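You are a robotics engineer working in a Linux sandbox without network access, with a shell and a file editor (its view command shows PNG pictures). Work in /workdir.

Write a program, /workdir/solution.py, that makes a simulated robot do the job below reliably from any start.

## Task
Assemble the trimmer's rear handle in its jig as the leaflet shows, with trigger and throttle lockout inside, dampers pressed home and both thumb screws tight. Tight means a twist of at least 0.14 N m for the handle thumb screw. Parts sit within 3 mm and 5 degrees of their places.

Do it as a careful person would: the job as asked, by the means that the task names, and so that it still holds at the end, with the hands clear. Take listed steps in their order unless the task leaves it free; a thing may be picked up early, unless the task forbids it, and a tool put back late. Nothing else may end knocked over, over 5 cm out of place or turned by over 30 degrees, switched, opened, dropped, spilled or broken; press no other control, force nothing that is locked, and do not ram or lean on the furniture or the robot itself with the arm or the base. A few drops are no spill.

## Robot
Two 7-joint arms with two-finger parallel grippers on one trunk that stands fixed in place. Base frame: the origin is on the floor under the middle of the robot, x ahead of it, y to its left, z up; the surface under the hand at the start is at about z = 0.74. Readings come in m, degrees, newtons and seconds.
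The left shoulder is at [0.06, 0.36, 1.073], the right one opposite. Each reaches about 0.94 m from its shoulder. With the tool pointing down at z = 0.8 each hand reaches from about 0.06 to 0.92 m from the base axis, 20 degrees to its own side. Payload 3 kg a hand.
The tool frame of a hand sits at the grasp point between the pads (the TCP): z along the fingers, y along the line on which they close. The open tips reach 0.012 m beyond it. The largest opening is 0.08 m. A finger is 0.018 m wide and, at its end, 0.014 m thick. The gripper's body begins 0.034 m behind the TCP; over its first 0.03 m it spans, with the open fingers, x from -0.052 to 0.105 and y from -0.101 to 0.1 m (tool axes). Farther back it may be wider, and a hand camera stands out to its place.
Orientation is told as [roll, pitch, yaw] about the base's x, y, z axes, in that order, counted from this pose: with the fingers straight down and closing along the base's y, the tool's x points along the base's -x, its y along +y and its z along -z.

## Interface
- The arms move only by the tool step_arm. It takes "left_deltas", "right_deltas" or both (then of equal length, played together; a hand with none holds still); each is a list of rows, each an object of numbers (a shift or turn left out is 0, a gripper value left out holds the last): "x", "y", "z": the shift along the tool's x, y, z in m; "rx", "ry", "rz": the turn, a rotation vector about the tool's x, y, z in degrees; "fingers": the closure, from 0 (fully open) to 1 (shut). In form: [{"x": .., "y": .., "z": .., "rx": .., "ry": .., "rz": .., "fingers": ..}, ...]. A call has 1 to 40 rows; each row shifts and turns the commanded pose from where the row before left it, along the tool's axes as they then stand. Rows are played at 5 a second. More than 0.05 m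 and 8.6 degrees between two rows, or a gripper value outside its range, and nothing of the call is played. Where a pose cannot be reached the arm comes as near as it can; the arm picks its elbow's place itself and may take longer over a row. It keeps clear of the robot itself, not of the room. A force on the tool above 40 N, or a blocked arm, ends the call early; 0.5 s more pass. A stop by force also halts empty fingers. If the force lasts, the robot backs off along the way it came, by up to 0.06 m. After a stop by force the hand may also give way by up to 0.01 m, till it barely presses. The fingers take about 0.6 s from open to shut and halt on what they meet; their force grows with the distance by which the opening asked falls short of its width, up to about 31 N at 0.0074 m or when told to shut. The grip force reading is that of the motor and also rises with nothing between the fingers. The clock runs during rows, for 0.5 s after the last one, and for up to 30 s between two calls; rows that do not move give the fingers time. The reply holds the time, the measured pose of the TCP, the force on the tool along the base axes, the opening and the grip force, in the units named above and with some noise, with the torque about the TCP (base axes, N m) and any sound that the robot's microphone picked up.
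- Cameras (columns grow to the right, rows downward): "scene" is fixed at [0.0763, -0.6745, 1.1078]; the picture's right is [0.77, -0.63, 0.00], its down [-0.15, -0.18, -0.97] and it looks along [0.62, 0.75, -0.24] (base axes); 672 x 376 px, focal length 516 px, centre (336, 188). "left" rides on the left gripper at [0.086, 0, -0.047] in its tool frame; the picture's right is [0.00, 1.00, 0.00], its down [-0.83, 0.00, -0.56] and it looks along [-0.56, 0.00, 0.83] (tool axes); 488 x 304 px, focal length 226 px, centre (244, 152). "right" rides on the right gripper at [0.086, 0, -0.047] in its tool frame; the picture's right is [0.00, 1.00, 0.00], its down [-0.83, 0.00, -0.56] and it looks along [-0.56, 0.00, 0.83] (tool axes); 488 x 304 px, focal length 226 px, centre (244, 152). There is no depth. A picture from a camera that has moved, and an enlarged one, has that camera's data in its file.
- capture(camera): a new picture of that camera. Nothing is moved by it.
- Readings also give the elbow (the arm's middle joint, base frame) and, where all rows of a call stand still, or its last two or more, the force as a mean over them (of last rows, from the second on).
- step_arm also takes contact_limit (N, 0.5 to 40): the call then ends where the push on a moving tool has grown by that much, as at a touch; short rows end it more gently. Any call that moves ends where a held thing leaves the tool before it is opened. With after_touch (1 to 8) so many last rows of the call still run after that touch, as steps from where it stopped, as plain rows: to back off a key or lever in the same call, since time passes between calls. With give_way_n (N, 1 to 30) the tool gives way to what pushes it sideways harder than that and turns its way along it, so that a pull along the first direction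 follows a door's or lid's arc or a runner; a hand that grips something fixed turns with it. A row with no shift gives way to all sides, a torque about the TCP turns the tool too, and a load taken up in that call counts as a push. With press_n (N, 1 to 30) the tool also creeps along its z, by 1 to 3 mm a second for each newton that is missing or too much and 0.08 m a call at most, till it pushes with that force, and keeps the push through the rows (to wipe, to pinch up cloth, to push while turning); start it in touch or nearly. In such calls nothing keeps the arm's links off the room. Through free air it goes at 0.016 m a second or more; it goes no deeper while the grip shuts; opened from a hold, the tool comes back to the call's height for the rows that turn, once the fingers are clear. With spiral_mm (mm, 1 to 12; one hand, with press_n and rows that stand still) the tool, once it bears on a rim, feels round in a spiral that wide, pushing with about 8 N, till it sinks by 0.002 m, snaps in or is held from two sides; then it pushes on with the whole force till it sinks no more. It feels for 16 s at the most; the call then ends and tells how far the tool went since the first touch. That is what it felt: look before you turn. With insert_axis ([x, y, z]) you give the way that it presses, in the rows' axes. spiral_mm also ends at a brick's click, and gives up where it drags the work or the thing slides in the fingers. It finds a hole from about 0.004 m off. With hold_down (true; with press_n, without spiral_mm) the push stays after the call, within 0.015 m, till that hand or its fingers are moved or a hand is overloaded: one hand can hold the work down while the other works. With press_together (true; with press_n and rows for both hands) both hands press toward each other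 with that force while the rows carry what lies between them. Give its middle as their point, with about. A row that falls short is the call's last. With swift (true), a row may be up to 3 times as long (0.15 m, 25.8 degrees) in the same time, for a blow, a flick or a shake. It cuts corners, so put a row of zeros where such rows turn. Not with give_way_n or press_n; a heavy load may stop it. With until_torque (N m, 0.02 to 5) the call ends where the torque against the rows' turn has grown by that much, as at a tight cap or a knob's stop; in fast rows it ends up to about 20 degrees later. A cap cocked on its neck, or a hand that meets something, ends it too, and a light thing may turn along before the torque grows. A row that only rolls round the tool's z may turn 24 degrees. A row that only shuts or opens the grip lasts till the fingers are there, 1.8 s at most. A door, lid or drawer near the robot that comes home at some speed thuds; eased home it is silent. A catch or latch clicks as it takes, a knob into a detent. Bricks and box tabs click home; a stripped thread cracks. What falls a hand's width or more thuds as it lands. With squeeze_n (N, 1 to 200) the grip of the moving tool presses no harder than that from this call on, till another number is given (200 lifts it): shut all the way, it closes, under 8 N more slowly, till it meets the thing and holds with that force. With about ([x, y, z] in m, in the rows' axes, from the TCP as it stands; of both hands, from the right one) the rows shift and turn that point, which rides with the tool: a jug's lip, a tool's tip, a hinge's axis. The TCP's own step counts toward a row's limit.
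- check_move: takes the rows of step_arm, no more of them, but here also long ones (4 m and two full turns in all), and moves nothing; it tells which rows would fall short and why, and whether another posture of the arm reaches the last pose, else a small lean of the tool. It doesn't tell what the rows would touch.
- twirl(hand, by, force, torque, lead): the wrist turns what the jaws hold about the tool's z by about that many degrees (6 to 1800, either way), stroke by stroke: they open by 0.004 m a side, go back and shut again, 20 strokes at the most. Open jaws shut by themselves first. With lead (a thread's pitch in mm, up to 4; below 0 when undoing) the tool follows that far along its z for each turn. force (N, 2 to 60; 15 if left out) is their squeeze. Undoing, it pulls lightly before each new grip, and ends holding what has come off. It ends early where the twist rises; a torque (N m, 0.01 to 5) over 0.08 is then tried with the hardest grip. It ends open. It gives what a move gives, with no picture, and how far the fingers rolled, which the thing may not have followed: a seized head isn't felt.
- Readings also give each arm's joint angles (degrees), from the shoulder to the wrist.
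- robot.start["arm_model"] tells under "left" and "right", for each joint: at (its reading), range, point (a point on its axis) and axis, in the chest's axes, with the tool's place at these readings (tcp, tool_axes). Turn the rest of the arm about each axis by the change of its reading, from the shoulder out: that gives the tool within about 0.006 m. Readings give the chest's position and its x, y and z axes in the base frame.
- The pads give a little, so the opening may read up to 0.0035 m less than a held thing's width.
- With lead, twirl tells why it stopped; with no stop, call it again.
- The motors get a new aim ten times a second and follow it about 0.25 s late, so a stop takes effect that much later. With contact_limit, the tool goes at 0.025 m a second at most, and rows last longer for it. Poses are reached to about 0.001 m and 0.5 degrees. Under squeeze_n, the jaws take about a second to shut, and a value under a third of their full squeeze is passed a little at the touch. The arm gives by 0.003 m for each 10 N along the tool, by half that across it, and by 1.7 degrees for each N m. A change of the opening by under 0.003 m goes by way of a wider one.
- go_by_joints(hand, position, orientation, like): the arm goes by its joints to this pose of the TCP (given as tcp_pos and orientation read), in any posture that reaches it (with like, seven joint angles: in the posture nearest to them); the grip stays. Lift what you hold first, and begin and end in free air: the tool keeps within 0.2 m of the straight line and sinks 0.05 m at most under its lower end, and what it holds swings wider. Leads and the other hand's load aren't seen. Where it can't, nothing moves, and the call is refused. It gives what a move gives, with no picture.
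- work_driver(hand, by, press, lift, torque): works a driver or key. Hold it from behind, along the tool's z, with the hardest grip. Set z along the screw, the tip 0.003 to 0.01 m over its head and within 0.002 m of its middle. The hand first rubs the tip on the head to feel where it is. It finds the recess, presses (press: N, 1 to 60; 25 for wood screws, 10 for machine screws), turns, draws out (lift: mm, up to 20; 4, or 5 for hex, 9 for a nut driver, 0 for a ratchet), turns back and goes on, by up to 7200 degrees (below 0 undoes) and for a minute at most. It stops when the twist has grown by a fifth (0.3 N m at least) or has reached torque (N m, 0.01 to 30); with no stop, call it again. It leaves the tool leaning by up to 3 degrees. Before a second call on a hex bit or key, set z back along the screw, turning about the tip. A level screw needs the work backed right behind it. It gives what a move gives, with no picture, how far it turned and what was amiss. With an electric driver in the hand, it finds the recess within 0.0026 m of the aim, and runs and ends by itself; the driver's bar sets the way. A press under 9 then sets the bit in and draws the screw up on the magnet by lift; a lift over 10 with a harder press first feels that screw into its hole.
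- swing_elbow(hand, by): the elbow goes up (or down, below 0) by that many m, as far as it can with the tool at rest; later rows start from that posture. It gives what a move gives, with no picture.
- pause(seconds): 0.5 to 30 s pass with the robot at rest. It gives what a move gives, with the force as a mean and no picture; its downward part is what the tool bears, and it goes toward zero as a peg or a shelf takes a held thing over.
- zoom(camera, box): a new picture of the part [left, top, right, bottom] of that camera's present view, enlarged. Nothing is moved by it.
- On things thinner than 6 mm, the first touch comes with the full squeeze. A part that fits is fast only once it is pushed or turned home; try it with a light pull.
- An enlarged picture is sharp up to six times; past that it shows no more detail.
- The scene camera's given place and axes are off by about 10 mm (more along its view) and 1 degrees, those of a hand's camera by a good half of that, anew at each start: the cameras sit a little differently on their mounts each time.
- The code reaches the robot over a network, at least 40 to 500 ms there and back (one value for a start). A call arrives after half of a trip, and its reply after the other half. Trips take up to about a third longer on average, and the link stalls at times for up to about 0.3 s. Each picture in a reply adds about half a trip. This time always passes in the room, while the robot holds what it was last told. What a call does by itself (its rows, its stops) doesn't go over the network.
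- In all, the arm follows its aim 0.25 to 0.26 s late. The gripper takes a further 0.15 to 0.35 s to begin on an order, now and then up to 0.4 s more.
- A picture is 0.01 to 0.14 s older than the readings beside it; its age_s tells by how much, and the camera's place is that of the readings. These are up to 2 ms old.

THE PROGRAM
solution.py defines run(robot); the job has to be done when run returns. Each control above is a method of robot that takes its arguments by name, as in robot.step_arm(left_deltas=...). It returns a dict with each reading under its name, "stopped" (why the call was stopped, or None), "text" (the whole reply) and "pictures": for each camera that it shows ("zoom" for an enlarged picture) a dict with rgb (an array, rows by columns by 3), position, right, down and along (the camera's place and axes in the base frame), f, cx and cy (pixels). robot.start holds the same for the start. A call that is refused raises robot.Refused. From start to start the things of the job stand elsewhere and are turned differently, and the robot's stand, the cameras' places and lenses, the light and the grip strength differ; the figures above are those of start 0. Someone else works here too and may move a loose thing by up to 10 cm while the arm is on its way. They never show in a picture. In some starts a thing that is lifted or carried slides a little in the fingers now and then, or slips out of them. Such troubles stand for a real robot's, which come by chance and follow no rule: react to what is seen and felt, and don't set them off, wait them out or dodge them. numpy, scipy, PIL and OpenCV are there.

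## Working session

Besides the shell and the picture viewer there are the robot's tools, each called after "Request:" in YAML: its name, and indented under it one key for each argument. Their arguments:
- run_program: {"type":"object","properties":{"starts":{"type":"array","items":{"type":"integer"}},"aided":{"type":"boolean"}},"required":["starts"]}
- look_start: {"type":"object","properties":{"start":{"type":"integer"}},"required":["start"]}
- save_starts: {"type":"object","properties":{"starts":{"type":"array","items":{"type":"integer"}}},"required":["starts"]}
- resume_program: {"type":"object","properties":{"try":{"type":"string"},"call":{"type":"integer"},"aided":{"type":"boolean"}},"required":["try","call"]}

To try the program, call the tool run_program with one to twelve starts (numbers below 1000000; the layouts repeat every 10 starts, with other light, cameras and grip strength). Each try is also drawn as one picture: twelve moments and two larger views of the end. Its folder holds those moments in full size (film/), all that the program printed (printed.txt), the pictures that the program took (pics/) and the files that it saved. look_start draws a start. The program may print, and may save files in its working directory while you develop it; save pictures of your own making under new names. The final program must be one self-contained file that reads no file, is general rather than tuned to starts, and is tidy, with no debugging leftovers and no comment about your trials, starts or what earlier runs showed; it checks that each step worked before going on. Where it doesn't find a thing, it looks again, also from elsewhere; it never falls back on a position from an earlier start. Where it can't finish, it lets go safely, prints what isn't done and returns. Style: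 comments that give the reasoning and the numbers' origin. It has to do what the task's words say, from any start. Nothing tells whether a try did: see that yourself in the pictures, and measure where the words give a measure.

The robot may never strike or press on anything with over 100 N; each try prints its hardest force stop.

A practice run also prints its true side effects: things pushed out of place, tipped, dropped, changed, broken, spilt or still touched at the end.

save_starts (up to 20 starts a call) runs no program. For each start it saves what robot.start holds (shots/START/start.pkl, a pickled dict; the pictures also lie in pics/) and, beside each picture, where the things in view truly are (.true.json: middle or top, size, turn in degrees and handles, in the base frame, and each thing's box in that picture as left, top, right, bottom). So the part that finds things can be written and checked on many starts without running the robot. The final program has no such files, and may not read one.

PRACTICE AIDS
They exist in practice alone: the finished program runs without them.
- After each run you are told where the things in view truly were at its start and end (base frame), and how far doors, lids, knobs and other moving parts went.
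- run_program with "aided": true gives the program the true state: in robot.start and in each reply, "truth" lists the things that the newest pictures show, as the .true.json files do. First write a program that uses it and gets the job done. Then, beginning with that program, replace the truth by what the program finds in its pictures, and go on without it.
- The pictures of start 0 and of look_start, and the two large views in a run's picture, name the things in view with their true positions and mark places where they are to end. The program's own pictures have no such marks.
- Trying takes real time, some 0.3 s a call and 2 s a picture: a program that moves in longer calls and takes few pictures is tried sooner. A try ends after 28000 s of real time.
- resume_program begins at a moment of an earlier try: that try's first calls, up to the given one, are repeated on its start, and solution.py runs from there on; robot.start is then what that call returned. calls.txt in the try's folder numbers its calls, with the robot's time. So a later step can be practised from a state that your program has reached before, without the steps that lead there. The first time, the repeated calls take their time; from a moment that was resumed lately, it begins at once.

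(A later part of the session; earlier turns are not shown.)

```bash
cd /workdir/src; cat g_job.py
```

```text
# ---------------------------------------------------------------- the job

HOVER = 60.0  # from this far over a grip the camera sees the part clear of the open fingers
TRIES = 8  # transfers for one step


class Hold:
    """A part in the fingers: its pose in the tool's frame, and a picture of it there."""

    def __init__(self, arm, part, width, pose, view):
        self.arm, self.part, self.width, self.pose, self.view = arm, part, width, pose, view
        self.origin = view.tool @ pose

    def tool_for(self, goal):
        return goal @ inv(self.pose)

    def check(self):
        """Looks whether the part has slid in the fingers, and if so where to. Returns whether it has."""
        kind, view = self.part.kind, View(self.arm, self.view.boxes)
        shift, same, best = slide(kind, self.view, view, self.pose)
        pose, share = refine(kind, [view], view.tool @ self.pose, 4, (2, 0.5, 2, 2, 6, 2), view.tool)
        note('  hold', shift, same, best, 'fit', as_six(inv(view.tool) @ pose @ inv(self.pose)), share, self.arm.opening)
        if same > 0.2 and (np.linalg.norm(shift) < 0.4 or best - same < 0.08):
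            return False
        note('  SLID')
        if share < 0.25:
            raise Trouble(f"the {kind.name} isn't seen as it was in the fingers")
        self.pose, self.view = inv(view.tool) @ pose, view
        return True


class Job:
    def __init__(self, robot):
        self.link = Link(robot)
        self.arms = [Arm(self.link, "right"), Arm(self.link, "left")]
        self.bench, self.hold, self.done = Bench(self.arms), None, 0

    # -------- choosing how to move a part

    def taking(self, part, pose, grips, heights):
        """The grips' costs at the part. A grip that has failed counts as bad, and of equal ones that which
        a hand is already over comes first."""
        costs, tools = grips.costs_at(pose, heights, self.arms), pose @ grips.tools
        for row, arm in zip(costs, self.arms):
            row += np.abs(arm.twist(tools) - arm.twist(arm.pose)) / 400
            row += 0.6 * (np.linalg.norm(tools[:, :3] - raised(arm.pose, -HOVER)[:3], axis=(1, 2)) > 20)
        for failed in part.failed:
            costs += 6 * (np.linalg.norm((tools - failed)[:, :3] * (20, 20, 20, 1), axis=(1, 2)) < 10)
        return costs

    def plan(self, part, seat):
        """The part's next transfer, and whether it ends at the seat."""
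        heights = self.bench.heights(part)
        # At the seat the fingers stay over the lower shell's wall.
        walled = Heights(heights.grid).stamp(LOWER_SHELL.solid, self.bench.jig)
        transfer, direct = (self.plan_upright if part.upright else self.plan_righting)(part, seat, heights, walled)
        if not np.isfinite(transfer.cost):
            raise Trouble(f"there is no way to take the {part.kind.name}")
        best = transfer; note('plan', part.kind.name, best.arm.side, 'direct' if direct else f'via {best.goal[:2, 3].round()}', 'cost', best.cost,
             'pitch', pitch_of(part.pose @ best.grip), pitch_of(best.goal @ best.grip), 'yaw', yaw_of(best.grip), 'grip', best.grip[:3, 3], 'stretch', best.arm.stretch(part.pose @ best.grip),
             best.arm.stretch(best.goal @ best.grip))
        return transfer, direct

    def plan_upright(self, part, seat, heights, walled):
        """Straight to the seat where one grip serves at both ends, else to a free spot from which one does."""
        kind, arms, grips = part.kind, self.arms, upright_grips(part.kind)
        taking, seating = self.taking(part, part.pose, grips, heights), grips.costs_at(seat, walled, arms, 0.5)
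        best, direct = best_transfer(grips, arms, taking, seat, seating, kind.any_yaw), True
        detour = 5.0 if kind is not SCREW else 15.0  # a screw stands badly on its tip
        if best.cost > detour + 3:
            for rest in self.bench.rests(part, heights)[::12 if kind.any_yaw else 1]:
                there = grips.costs_at(rest, heights, arms)
                away = best_transfer(grips, arms, taking, rest, there, kind.any_yaw)
                cost = detour + away.cost + best_transfer(grips, arms, there, seat, seating, kind.any_yaw).cost
                if cost < best.cost - 0.2:
                    best, direct = away._replace(cost=cost), False
        return best, direct

    def plan_righting(self, part, seat, heights, walled):
        """A part that lies or leans is taken with the tool tipped one way, and left on the table with it
        tipped the other way. The hand's body allows 78 degrees of that; the last 18 the part falls by
        itself, since even the spring only topples from 30 on. A screw goes straight to its hole."""
        kind, direct = part.kind, part.kind is SCREW
        goals = [seat @ frame(yaw=yaw) for yaw in range(0, 360, 15)] if direct else self.bench.rests(part, heights)
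        best = Transfer(np.inf, *[None] * 4)
        for turned in [np.eye(4)] + [flip(kind)] * (kind.reversible and lean_of(part.pose) > 70):
            pose = eased(part.pose @ turned, kind.solid.middle, 0 if direct else 18)
            grips = toppled_grips(kind)
            taking = self.taking(part, pose, grips, heights)
            some = np.flatnonzero(np.isfinite(taking).any(0))
            if not len(some):
                continue
            grips, ease = Grips([grips.entries[k] for k in some]), inv(pose) @ part.pose
            for goal in goals:
                transfer = best_transfer(grips, self.arms, taking[:, some], goal, grips.costs_at(goal, walled, self.arms))
                if transfer.cost < best.cost - 0.2:
                    best = transfer._replace(grip=inv(ease) @ transfer.grip, goal=goal @ ease)
        return best, direct

    # -------- taking a part

    @staticmethod
    def confirm(part, pose, fits):
        if not fits:
            part.lost = True
            raise Trouble(f"the {part.kind.name} isn't where it was")
        part.pose = pose

    def measure(self, part, views, reach, least):
        """Fits the part's place and yaw to close views."""
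        turn = 0.01 if part.kind.round and part.upright else 10
        pose, share = refine(part.kind, views, part.pose, reach, (5, 5, 0.2, 0.01, 0.01, turn),
                             heights=self.bench.heights(part))
        note('  measured', part.kind.name, len(views), as_six(pose), 'change', pose[:3, 3] - part.pose[:3, 3], share)
        self.confirm(part, pose, share > least)

    def measure_spring(self, arm, part):
        """Looks straight down the spring's bore, from two sides, to see which way its legs point."""
        views = self.bench.look_round(arm, carry(part.pose, (0, 0, 18)), 8, ((180, 34), (90, 34)))
        pose, share = refine(BORE, views, part.pose, 3, (3, 3, 0.3, 0.01, 0.01, 0.01))
        self.confirm(part, turn_spring(views, pose), share > 0.5)
        note('  spring', as_six(part.pose), share, [round(yaw_of(turn_spring([v], refine(BORE, [v], pose, 1, (1, 1, 0.01, 0.01, 0.01, 0.01))[0])), 1) for v in views])

    def approach(self, part, seat):
        """Goes over the part and looks, until the plan holds for where the part really is."""
        if part.kind is SPRING and part.upright:
            self.measure_spring(self.bench.arms_by_distance(part.middle)[0], part)
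        view = None
        for _ in range(6):
            transfer, direct = self.plan(part, seat)
            arm, over = transfer.arm, raised(part.pose @ transfer.grip, HOVER)
            shift, angle = arm.miss(over)
            if view and view.arm is arm and np.linalg.norm(shift) < 15 and angle < 15:
                return transfer, direct, view
            self.bench.use(arm)
            arm.travel(over, opening=80)
            view = arm.look(part.points, 12)
            self.measure(part, [view], 6, 0.35)
        raise Trouble(f"the {part.kind.name} can't be approached")

    def take(self, part, transfer, view):
        """Grips the part, and sees how it sits in the fingers."""
        arm, kind = transfer.arm, part.kind
        pick = part.pose @ transfer.grip
        part.failed.append(pick)
        above = raised(pick, part.points[:, 2].max() + 19 - pick[2, 3])
        arm.move(above, opening=self.bench.heights(part).widest(pick, transfer.width))
        arm.align(above, 1.0, (0, 0, 12), 4)
        if arm.lower(pick, 4) and arm.miss(pick)[0][2] < -1.5:
            raise Trouble(f"the fingers met something over the {kind.name}")
        self.measure(part, [view, arm.look(part.points)], 2, 0.1)
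        arm.align(part.pose @ transfer.grip, 0.8, (0, 0, 12), 4)
        arm.set_opening(0)
        arm.play([{"z": 0.0}])
        note('  shut', arm.opening, arm.read('grasp_force'), arm.read('ft_force'))
        if not -4.5 < arm.opening - transfer.width < 3:
            raise Trouble(f"the fingers closed to {arm.opening:.0f} mm on the {kind.name}")
        view = arm.look(part.points)
        turn = 0.01 if kind.round and part.upright else 4
        pose, share = refine(kind, [view], part.pose, 3, (1, 2, 0.1, 0.5, 0.5, turn), heights=self.bench.heights(part))
        note('  in hand', as_six(inv(transfer.grip @ inv(view.tool) @ pose)), share)
        arm.held_width, part.seat, part.failed = arm.opening, None, []
        self.hold = Hold(arm, part, transfer.width, inv(view.tool) @ pose, view)

    # -------- leaving a part

    def bring(self, goal, height):
        """Lifts the held part clear and carries it to that height over the goal."""
        hold = self.hold
        hold.arm.move(raised(hold.arm.pose, 24), step=6)
        hold.arm.travel(raised(hold.tool_for(goal), height + 15), carry(hold.pose, hold.part.kind.solid.vertices))
        hold.check()

    def release(self, arm, opening):
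        """Takes the push off (the arm gives 0.3 mm for each newton), opens a little and rises."""
        push = arm.read("ft_force")[2]
        if push > 3:
            arm.play(arm.rows([raised(arm.pose, 0.3 * (push - 1))]))
        arm.held_width = self.hold = None
        arm.set_opening(opening)
        arm.move(raised(arm.pose, 20), step=10)
        arm.move(raised(arm.pose, HOVER - 20), opening=80)

    def let_go(self, goal):
        arm, part = self.hold.arm, self.hold.part
        part.pose = goal
        self.release(arm, self.bench.heights(part).widest(arm.pose, self.hold.width))

    def set_down(self, rest):
        self.bring(rest, 15)
        arm, goal = self.hold.arm, self.hold.tool_for(rest)
        arm.move(raised(goal, 8))
        arm.align(raised(goal, 8), 1.5, tries=3)
        arm.lower(raised(goal, -6), 3)
        part = self.hold.part
        self.let_go(rest)
        part.lost = not part.upright  # it has yet to be seen how it fell

    def press(self, arm, force, **options):
        arm.play([{"z": 0.0}] * 10, press_n=force, insert_axis=[float(v) for v in -arm.pose[2, :3]], **options)
        note('    pressed', force, options, arm.read('ft_force'), self.link.reply.get('heard'), (self.link.reply['stopped'] or '')[28:130])

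    def insert(self, seat):
        """Lowers the held part onto its pin or into its pocket, feeling for it if it doesn't go in."""
        hold, arm, kind = self.hold, self.hold.arm, self.hold.part.kind

        def gap():
            return -arm.miss(hold.tool_for(seat))[0][2]

        self.bring(seat, kind.entry + 3)
        self.link.heard = ""
        for spiral in (3, 4, 6):
            for _ in range(3):
                over = raised(hold.tool_for(seat), kind.entry + 3)
                arm.move(over)
                arm.align(over, 0.45, hold.pose[:3, 3], 8)
                if not hold.check():
                    break
            note('  aligned', carry(over, hold.pose[:3, 3]) - carry(arm.pose, hold.pose[:3, 3]), arm.miss(over)[1])
            arm.lower(raised(hold.tool_for(seat), -2), 5)
            if gap() > kind.entry - 4:
                self.press(arm, 12, spiral_mm=spiral)
            elif gap() > 1.5:
                self.press(arm, 12)
            hold.check()
            note('  gap', gap(), arm.miss(hold.tool_for(seat))[0])
            if gap() < (2 if kind is not DAMPER else 4):
                self.let_go(seat)
                return
            arm.move(raised(arm.pose, kind.entry + 3 - gap()), step=6)
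        raise Trouble(f"the {kind.name} doesn't go in")

    def sits(self, arm, part, seat, views):
        """Whether the part is seen in its seat, well within the 3 mm and 5 degrees allowed. A view
        straight down is added to the given ones, which are aslant and tell its height."""
        kind, seat = part.kind, self.bench.jig @ seat
        if kind is SPRING:
            self.measure_spring(arm, part)
        else:
            views = views + self.bench.look_round(arm, part.middle, kind.solid.radius, [(180, 34)])
            pose, share = refine(kind, views, part.pose, 4, (3, 3, 3, 2, 2, 0.01 if kind.round else 6),
                                 heights=self.bench.heights(part))
            note('  share', share)
            self.confirm(part, pose, share > 0.35)
        shift = part.middle - carry(seat, kind.solid.middle)
        angle = lean_of(part.pose) if kind.any_yaw else np.linalg.norm(as_six(inv(seat) @ part.pose)[3:])
        note('  sits', kind.name, shift, angle, as_six(inv(seat) @ part.pose)[3:], 'time', self.link.reply['time_s'])
        return np.linalg.norm(shift) < 2.5 and angle < 4

    def grip_in_place(self, part):
        """The arm and the upright tool pose for the highest grip on a part in the jig."""
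        grips = upright_grips(part.kind)
        costs = grips.costs_at(part.pose, self.bench.heights(part), self.arms, 0.5)
        costs[:, (np.abs(grips.tools[:, 2, 0]) > 0.01) | (grips.tools[:, 2, 3] < part.kind.tips[-1] + 11)] = np.inf
        a, g = np.unravel_index(costs.argmin(), costs.shape)
        self.bench.use(self.arms[a])
        return self.arms[a], part.pose @ grips.tools[g]

    def feel_top(self, part, force=None):
        """Sets the shut fingertips on the part, and perhaps presses; returns how much lower than thought it is."""
        arm, touch = self.grip_in_place(part)
        touch[2, 3] = part.points[:, 2].max() + 12
        arm.travel(raised(touch, 12), opening=0)
        arm.lower(raised(touch, -10), 2)
        if force:
            self.press(arm, force)
        sunk = arm.miss(touch)[0][2] - 0.3 * arm.read("ft_force")[2] * bool(force)
        note('  top sunk', sunk)
        arm.move(raised(touch, 30))
        return sunk

    def tighten(self, screw):
        """Turns the screw in until the twist has risen. 0.2 N m leaves room over the 0.14 asked for the
        wrist's noise. The thread takes six turns of 1 mm, so the knob must then be felt that much lower."""
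        arm, pick = self.grip_in_place(screw)
        arm.travel(raised(pick, 20), opening=32)
        arm.align(raised(pick, 20), 0.5)
        arm.lower(pick, 4)
        for _ in range(6):
            reply = self.link.call("twirl", hand=arm.side, by=1800, force=15, torque=0.2, lead=1.0)
            note('  twirl', arm.miss(pick)[0], reply['stopped'], reply.get('fingers rolled'), reply.get('heard'), arm.opening)
            if reply["stopped"]:
                break
        self.release(arm, 32)
        return "torque asked" in (reply["stopped"] or "") and self.feel_top(screw) > 3.5

    # -------- the steps

    def finish(self, arm, part, seat, views):
        """For a part at its seat: what is left of its step, and whether the step has worked."""
        part.seat = seat
        if part.kind is SCREW:
            return self.tighten(part)
        if part.kind is not UPPER_SHELL:
            self.bench.look_at_jig(arm)
        if not self.sits(arm, part, seat, views):
            return False
        if part.kind is DAMPER and "snap" not in self.link.heard:
            part.pose = self.bench.jig @ seat
            return self.feel_top(part, 25) > -1 or "snap" in self.link.heard
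        return True

    def attempt(self, part, seat):
        """One transfer of the part; returns whether that has finished its step."""
        bench, kind, place = self.bench, part.kind, self.bench.jig @ seat

        def at_seat():
            return np.linalg.norm(part.pose[:2, 3] - place[:2, 3]) < 4 and part.upright

        if part.lost and kind is SCREW and at_seat():
            # Its knob is as grey as the shell, so feel whether it has dropped into its hole.
            part.pose = place
            part.lost = not -2 < self.feel_top(part) < 8
            if not part.lost:
                return self.finish(None, part, seat, [])
        if part.lost:
            bench.search(part)
            if at_seat() and part.pose[2, 3] < place[2, 3] + 3:
                arm = bench.arms_by_distance(part.middle)[0]
                return self.finish(arm, part, seat, bench.look_round(arm, part.middle, kind.solid.radius, [(140, 0)]))
        transfer, direct, view = self.approach(part, place)
        self.take(part, transfer, view)
        if not direct:
            self.set_down(transfer.goal)
            return False
        self.insert(transfer.goal)
        return self.finish(transfer.arm, part, seat, [transfer.arm.look(part.points)])

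    def recover(self):
        """After trouble: puts what is still held back where it came from, and lifts the hands clear."""
        hold = self.hold
        if hold and hold.arm.held_width:
            self.set_down(hold.origin)
        elif hold:
            self.hold, hold.part.pose, hold.part.lost = None, hold.arm.pose @ hold.pose, True
        for arm in self.arms:
            if arm.pose[2, 3] < CRUISE - 5:
                if arm.read("grasp_force") > 5:
                    arm.set_opening(arm.opening + 7)
                arm.move(raised(arm.pose, CRUISE - arm.pose[2, 3]), step=15)

    def persist(self, action, tries):
        """Repeats the action, which is told the number of the try, until it reports success."""
        for number in range(tries):
            try:
                self.recover()
                if action(number):
                    return
            except Trouble as trouble:
                print(f"Trying again: {trouble}.")
                note('TROUBLE', trouble)
        raise Missing(f"{tries} tries have failed")

    def assemble(self):
        bench = self.bench
        self.persist(lambda number: bench.survey(30 * number) or True, 3)
        for kind, seat in STEPS:
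            part = min((part for part in bench.parts if part.kind is kind and part.seat is None),
                       key=lambda part: (part.lost, np.linalg.norm(part.middle - (bench.jig @ seat)[:3, 3])))
            self.persist(lambda _: self.attempt(part, seat), TRIES)
            self.done += 1

    def retire(self):
        """Leaves nothing in the fingers, and both hands clear of the work."""
        for action in [self.recover] * 2 + [self.lay_down] + [arm.park for arm in self.arms]:
            try:
                action()
            except Trouble as trouble:
                print(f"While clearing away: {trouble}.")

    def lay_down(self):
        """The last resort for a part that is still held: down until it touches, and let go there."""
        if self.hold:
            arm = self.hold.arm
            arm.lower(raised(arm.pose, TABLE - arm.pose[2, 3]), 3)
            self.release(arm, self.hold.width + 8)


def run(robot):
    job = Job(robot)
    try:
        job.assemble()
        print("The handle is assembled and both thumb screws are tight.")
    except Missing as reason:
        print(f"Stopped: {reason}. Not done: {', '.join(kind.name for kind, _ in STEPS[job.done:])}.")
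    finally:
        job.retire()
```

```bash
cd /workdir/dev; ls; cat build.sh; cat edit.py; cat lib.py; cat rec.py 2>/dev/null | head -80; cat drop.py; cat mk_drop.sh; cat n.sh
```

```text
V7.pkl
ba.py
ba2.py
base.py
build.sh
cal.py
cal7.npy
drop.py
edit.py
geo.py
lib.py
meta_tmp.pkl
mk_drop.sh
n.sh
o1.py
o2.py
o3.py
o4.py
o5.py
rec.py
remeta.py
s2.py
s3.py
s4.py
s5.py
s6.py
shape.py
sheet.py
show.py
slips.py
sweep.npy
t1.py
t10.py
t11.py
t12.py
t13.py
t14.py
t15.py
t16.py
t17.py
t18.py
t19.py
t2.py
t20.py
t21.py
t22.py
t23.py
t24.py
t25.py
t26.py
t3.py
t4.py
t5.py
t6.py
t7.py
t8.py
t9.py
truth.py
yawgrip.py
#!/bin/sh
cd /workdir; cat src/[a-z]_*.py > solution.py
for f in "$@"; do cat dev/$f.py >> solution.py; done
python3 -m py_compile solution.py && wc -l solution.py
def sub(p,*pairs):
    p='/workdir/src/'+p if '/' not in p else p
    s=open(p).read()
    for a,b in zip(pairs[::2],pairs[1::2]):
        assert s.count(a)==1,(p,a,s.count(a))
        s=s.replace(a,b)
    open(p,'w').write(s)
def between(p,a,b,new):
    p='/workdir/src/'+p
    s=open(p).read(); assert s.count(a)==1,(a,s.count(a)); i=s.index(a); j=s.index(b,i) if b else len(s)
    open(p,'w').write(s[:i]+new+s[j:])
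import glob,pickle,sys,re,time
from PIL import Image
exec(''.join(open(f).read() for f in sorted(glob.glob('/workdir/src/[a-z]_*.py'))))
np.set_printoptions(suppress=True,linewidth=160)
def loadlog(run):
    start,log=pickle.load(open(glob.glob(f'/workdir/runs/{run}*/log.pkl')[0],'rb'))
    for n,k,r in log:
        if isinstance(r,dict):
            for p in r.get('pictures',{}).values(): p['rgb']=cv2.imdecode(p['rgb'],1)
    return start,log
class Done(Exception): pass
class Replay:
    """feeds the recorded replies back; moves are matched loosely"""
    class Refused(Exception): pass
    def __init__(s,run): s.start,s.log=loadlog(run); s.i=0
    def __getattr__(s,name):
        def f(**k):
            if s.i>=len(s.log): raise Done('log ended')
            n,kk,r=s.log[s.i]; s.i+=1
            if n!=name: raise Done(f'call {s.i}: log has {n}, asked {name}')
            if isinstance(r,str): raise s.Refused(r)
            return r
        return f
_init=View.__init__
ALL=[]
def draw(view,items,gam=0.8):
    im=np.ascontiguousarray((255*(view.rgb/255.)**gam).astype(np.uint8))
    f=view.fingers().astype(np.uint8); im[(f>0)&(cv2.erode(f,np.ones((3,3)))==0)]=(255,0,255)
    for solid,pose in [(s,p) for k,p in items for s,_ in k.looks]:
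        ic=inv(view.camera)@pose; p,n=solid.silhouette(view,ic,int(65*solid.radius**.5))
        for x,y in np.round(view.pixels(carry(ic,p))).astype(int): im[y,x]=(0,255,255)
    return np.ascontiguousarray(im[::-1,::-1])
def sheet(ims,out,cols=4):
    h=max(i.shape[0] for i in ims); w=max(i.shape[1] for i in ims); W=np.zeros((h*((len(ims)+cols-1)//cols),w*cols,3),np.uint8)
    for k,im in enumerate(ims): W[k//cols*h:k//cols*h+im.shape[0],k%cols*w:k%cols*w+im.shape[1]]=im
    Image.fromarray(W).save('/workdir/pics/'+out+'.png')
KINDS={k.name:k for k in [LOWER_SHELL]+[k for k,_ in STEPS]}
class Run:
    """a recorded run's views and fits, rebuilt with the present code"""
    def __init__(s,run):
        s.dir=glob.glob(f'/workdir/runs/{run}*/')[0]
        s.start,s.log=pickle.load(open(s.dir+'log.pkl','rb')); s.meta=m=pickle.load(open(s.dir+'meta.pkl','rb'))
        class R: start=s.start
        s.job=j=Job(R); j.jig=j.bench.jig=m['jig']; s.fits=m['fits']; s.cache={}
        for a in j.arms: a.mount,_,a.table_colour=m['arms'][a.side]; a.calibrated=True
        for a in j.arms: a.offset=m.get('offsets',{}).get(a.side,np.zeros(3))
    def view(s,i):
        if i not in s.cache:
            side,idx,_=s.meta['views'][i]; s.job.link.reply=next((e[2] for e in s.log[idx[-1]::-1] if isinstance(e[2],dict) and 'left_tcp_pos' in e[2]),s.start)
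            tiles=[dict(s.log[k][2]['pictures']['zoom']) for k in idx]
            for t in tiles: t['rgb']=cv2.imdecode(t['rgb'],1)
            it=iter(tiles); s.job.link.call=lambda *a,**k:{'pictures':{'zoom':next(it)}}
            s.cache[i]=V=View(s.job.arms[side=='left'],[s.log[k][1]['box'] for k in idx]); V.call=idx[-1]; V.rgb=View.joined([t['rgb'] for t in tiles]); V.who=_
        return s.cache[i]
def label(im,t): cv2.putText(im,t,(3,14),0,0.5,(255,255,255),2); cv2.putText(im,t,(3,14),0,0.5,(0,0,0),1); return im


# ---- development only: records every reply, view and fit
import pickle as _pk, time as _tm, traceback as _tb, sys as _sys
_run=run; _VIEWS=[]; _FITS=[]; _JOB=[]; _REC=[]
class _Rec:
    def __init__(s,robot): s._r=robot; s.start=robot.start; s.Refused=robot.Refused; s.log=[]
    def __getattr__(s,name):
        def f(**k):
            try: r=getattr(s._r,name)(**k)
            except s._r.Refused as e: s.log.append((name,k,str(e))); raise
            s.log.append((name,k,r)); return r
        return f
_vi=View.__init__
def _vinit(s,arm,tiles):
    _vi(s,arm,tiles); s.id=len(_VIEWS); n=len(_REC[0].log)
    _VIEWS.append((arm.side,list(range(n-len(tiles),n)),_sys._getframe(1 if _sys._getframe(1).f_code.co_name[:4]!='look' else 2).f_code.co_name))
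View.__init__=_vinit
_refine=refine
_recog=recognise
def recognise(kind,views,guess,heights):
    n=len(_FITS); out=_recog(kind,views,guess,heights); del _FITS[n:]
    _FITS.append((kind.name,[v.id for v in views],guess,(),{"parts":[(p.kind.name,p.pose,p.lost) for p in _JOB[0].bench.parts]},out[::-1],"recognise")); return out
def refine(kind,views,pose,*a,**k):
    out=_refine(kind,views,pose,*a,**k)
    _FITS.append((kind.name,[v.id for v in views],pose,a,{},out,_sys._getframe(1).f_code.co_name)); return out
_ji=Job.__init__
def _jinit(s,robot): _ji(s,robot); _JOB.append(s)
Job.__init__=_jinit
def _meta():
    j=_JOB[0]
    return dict(views=_VIEWS,fits=_FITS,jig=j.bench.jig,offsets={a.side:a.offset for a in j.arms},arms={a.side:(a.mount,None,a.table_colour) for a in j.arms},parts=[(p.kind.name,p.pose,p.seat) for p in j.bench.parts],others=j.bench.others,bare=j.bench.bare)
def run(robot):
    rec=_Rec(robot); _REC.append(rec); t=_tm.process_time()
    try: _run(rec)
    except Exception as e: print(repr(e)); note(_tb.format_exc())
    print('calls',len(rec.log),'cpu',round(_tm.process_time()-t,1))
    for n,k,r in rec.log:
        if isinstance(r,dict):
            if n!='zoom': r['pictures']={}
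            for p in r.get('pictures',{}).values(): p['rgb']=cv2.imencode('.png',p['rgb'])[1]
    _pk.dump((robot.start,rec.log),open('log.pkl','wb')); _pk.dump(_meta(),open('meta.pkl','wb'))
    open('notes.txt','w').write('\n'.join(_NOTES)+'\n')
_NOTES=[]
def note(*things):
    def s(t):
        if isinstance(t,np.ndarray): return '['+' '.join(f'{v:.2f}'.rstrip('0').rstrip('.') for v in t.ravel())+']'
        if isinstance(t,(float,np.floating)): return f'{t:.2f}'
        return str(t)
    _NOTES.append(f'{len(_REC[0].log):3d} '+' '.join(map(s,things)))


# ---- development only: lets parts fall on purpose, to practise the recovery
import random as _rnd
_bring=Job.bring; _DROPS={}
def bring(self,goal,height):
    hold=self.hold; kind=hold.part.kind; arm=hold.arm
    rng=_rnd.Random(int(1e4*self.link.robot.start['left_tcp_pos'][0])+len(_DROPS))
    if id(hold.part) not in _DROPS and kind.name in _KINDS:
        _DROPS[id(hold.part)]=1
        mode=rng.choice(_MODES)
        arm.move(raised(arm.pose,24),step=6)
        load=carry(hold.pose,kind.solid.vertices)
        if mode=='lie':
            rest=self.bench.rests(hold.part,self.bench.heights(hold.part))[0]
            p=pitch_of(arm.pose)
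            opts=[hand(*rest[:2,3],TABLE+(48 if kind is not SCREW else 55),yaw,p+55 if p<15 else p-50) for yaw in range(0,360,20)]
            arm.travel(rng.choice([o for o in opts if arm.reaches(o) and arm.stretch(o)<690]),load)
            rows=[{'fingers':0.4}]
        elif mode=='way':
            rows=arm.rows(arm.route(raised(hold.tool_for(goal),height+15),load),22.5)
            k=rng.randrange(2,len(rows)); arm.play(rows[:max(0,k-39)]); rows=rows[max(0,k-39):k+1]; rows[-2]['fingers']=0.2
        else:
            arm.travel(frame(rng.uniform(-8,8),rng.uniform(-8,8),height+rng.uniform(0,15))@hold.tool_for(goal),load); rows=[{'fingers':0.4}]
        arm.play(rows); note('DROPPED',kind.name,mode); arm.play([{'fingers':1.0},{'z':0.}])
    _bring(self,goal,height)
Job.bring=bring
#!/bin/sh
# mk_drop.sh "kinds" "modes"
/workdir/dev/build.sh rec drop; echo "_KINDS='$1'.split(','); _MODES='$2'.split(',')" >> /workdir/solution.py
#!/bin/sh
# n.sh RUN pattern
for f in /workdir/runs/$1*/notes.txt; do echo "== $f"; grep -v '^  File\|^    [a-z~^]\|Traceback' $f | grep -E "$2" | cut -c1-${3:-170}; done
```

```bash
cd /workdir/dev; cat truth.py show.py yawgrip.py t23.py; ls /workdir/runs; df -h /workdir | tail -1; nproc; free -g
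```

```text
# truth.py RUN name lo-hi : the true state of things with that name over the calls
import pickle,sys,glob
start,log=pickle.load(open(glob.glob(f'/workdir/runs/{sys.argv[1]}*/log.pkl')[0],'rb'))
lo,hi=map(int,sys.argv[3].split('-')) if len(sys.argv)>3 else (0,9999)
last=None
for i,(n,k,r) in enumerate(log):
    if lo<=i+1<=hi and isinstance(r,dict) and 'truth' in r:
        T=r['truth']; T=T if isinstance(T,list) else T.get('things',T)
        s=sorted((*[round(1000*v) for v in t['centre']],t.get('yaw'),t.get('tilt')) for t in T if sys.argv[2] in t['name'])
        if s and s!=last: print(i+1,n,r.get('time_s',''),s); last=s
# show.py RUN kind-substring[,..] [callers] : overlays of the fits
from lib import *
r=Run(sys.argv[1]); names=sys.argv[2].split(','); callers=sys.argv[3].split(',') if len(sys.argv)>3 and sys.argv[3] else None
lo,hi=(map(int,sys.argv[4].split('-'))) if len(sys.argv)>4 else (0,99999)
last={}
for name,vs,p0,a,k,(p,share),who in r.fits:
    if any(n in name for n in names) and who not in('candidates','find_jig') and (not callers or who in callers): last[vs[-1]]=name,p,share,who
ims=[]
for v,(name,p,share,who) in last.items():
    V=r.view(v)
    if lo<=V.call<=hi: ims.append(label(cv2.resize(draw(V,[(KINDS[name],p)],0.7),(488,304),interpolation=cv2.INTER_AREA),f'{V.call} v{v} {who} {share:.2f}'))
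sheet(ims[:20],'a',4); print(len(ims))
# yawgrip.py RUNPREFIX name : true yaw before and after each grip, and the closing line in the part's frame
import pickle,sys,glob,re,numpy as np
from scipy.spatial.transform import Rotation as R
for d in sorted(glob.glob(f'/workdir/runs/{sys.argv[1]}*/')):
    try: start,log=pickle.load(open(d+'log.pkl','rb'))
    except Exception: continue
    kind=None
    def tr(i,step,tcp):
        for e in log[i::step]:
            if isinstance(e[2],dict):
                T=[t for t in e[2].get('truth',[]) if sys.argv[2] in t['name'] and np.linalg.norm(np.array(t['centre'])[:2]-tcp[:2])<0.06]
                if T: return T[0]
    for l in open(d+'notes.txt'):
        m=re.match(r'\s*(\d+) plan (.*?) (left|right) .*pitch (\S+) .*grip (\[.*?\])',l)
        if m: kind,side,pitch,grip=m.group(2,3,4,5)
        if ' shut' in l and sys.argv[2] in kind:
            c=int(l.split()[0]); r=log[c-1][2]; tcp=np.array(r[side+'_tcp_pos'])
            y=R.from_euler('xyz',r[side+'_orientation'],degrees=True).apply([0,1,0]); a=np.degrees(np.arctan2(y[1],y[0]))
            b,t,t2=tr(c-3,-1,tcp),tr(c-1,1,tcp),tr(c+1,1,tcp)
            if b: print(d.split('/')[-2],c,'pitch',pitch,grip,'yaw',b['yaw'],t['yaw'],t2 and t2['yaw'],'tilt',t['tilt'],'line before %.0f after %.0f'%((a-b['yaw'])%180,(a-t['yaw'])%180),l.split()[2])
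from lib import *
for run in '017_start3 017_start5 017_start6 017_start7 017_start8 017_start9'.split():
    r=Run(run)
    for f in [f for f in r.fits if f[6]=='measure_spring' and len(f[1])==2][:3]:
        Vs=[r.view(v) for v in f[1]]; p0=eased(f[2],(0,0,9),180)
        T=next(t for e in r.log[Vs[0].call::-1] if isinstance(e[2],dict) for t in e[2].get('truth',[]) if 'return' in t['name'])
        out=[spring_from_above(v,p0) for v in ([Vs[0]],[Vs[1]],Vs)]
        print(run,Vs[0].arm.side[0],Vs[0].call,[round(wrap(yaw_of(p)-T['yaw']),1) for p,c in out],round(out[2][1],2),(out[1][0]-out[0][0])[:2,3].round(2),'empty',round(spring_from_above(Vs,frame(0,18,0)@p0)[1],2))
002_start1
003_start0
004_start0
005_start0
006_start7
007_start7
008_start7
009_start7
010_start0
010_start2
010_start5
011_start0
012_start0
012_start1
012_start3
012_start4
013_start0
013_start3
013_start4
014_start3
014_start5
015_start0
016_start0
017_start1
017_start2
017_start3
017_start5
017_start6
017_start7
017_start8
017_start9
/dev/vda        252G  2.8G   79G   4% /
2
               total        used        free      shared  buff/cache   available
Mem:               3           0           3           0           0           3
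Swap:              0           0           0
```

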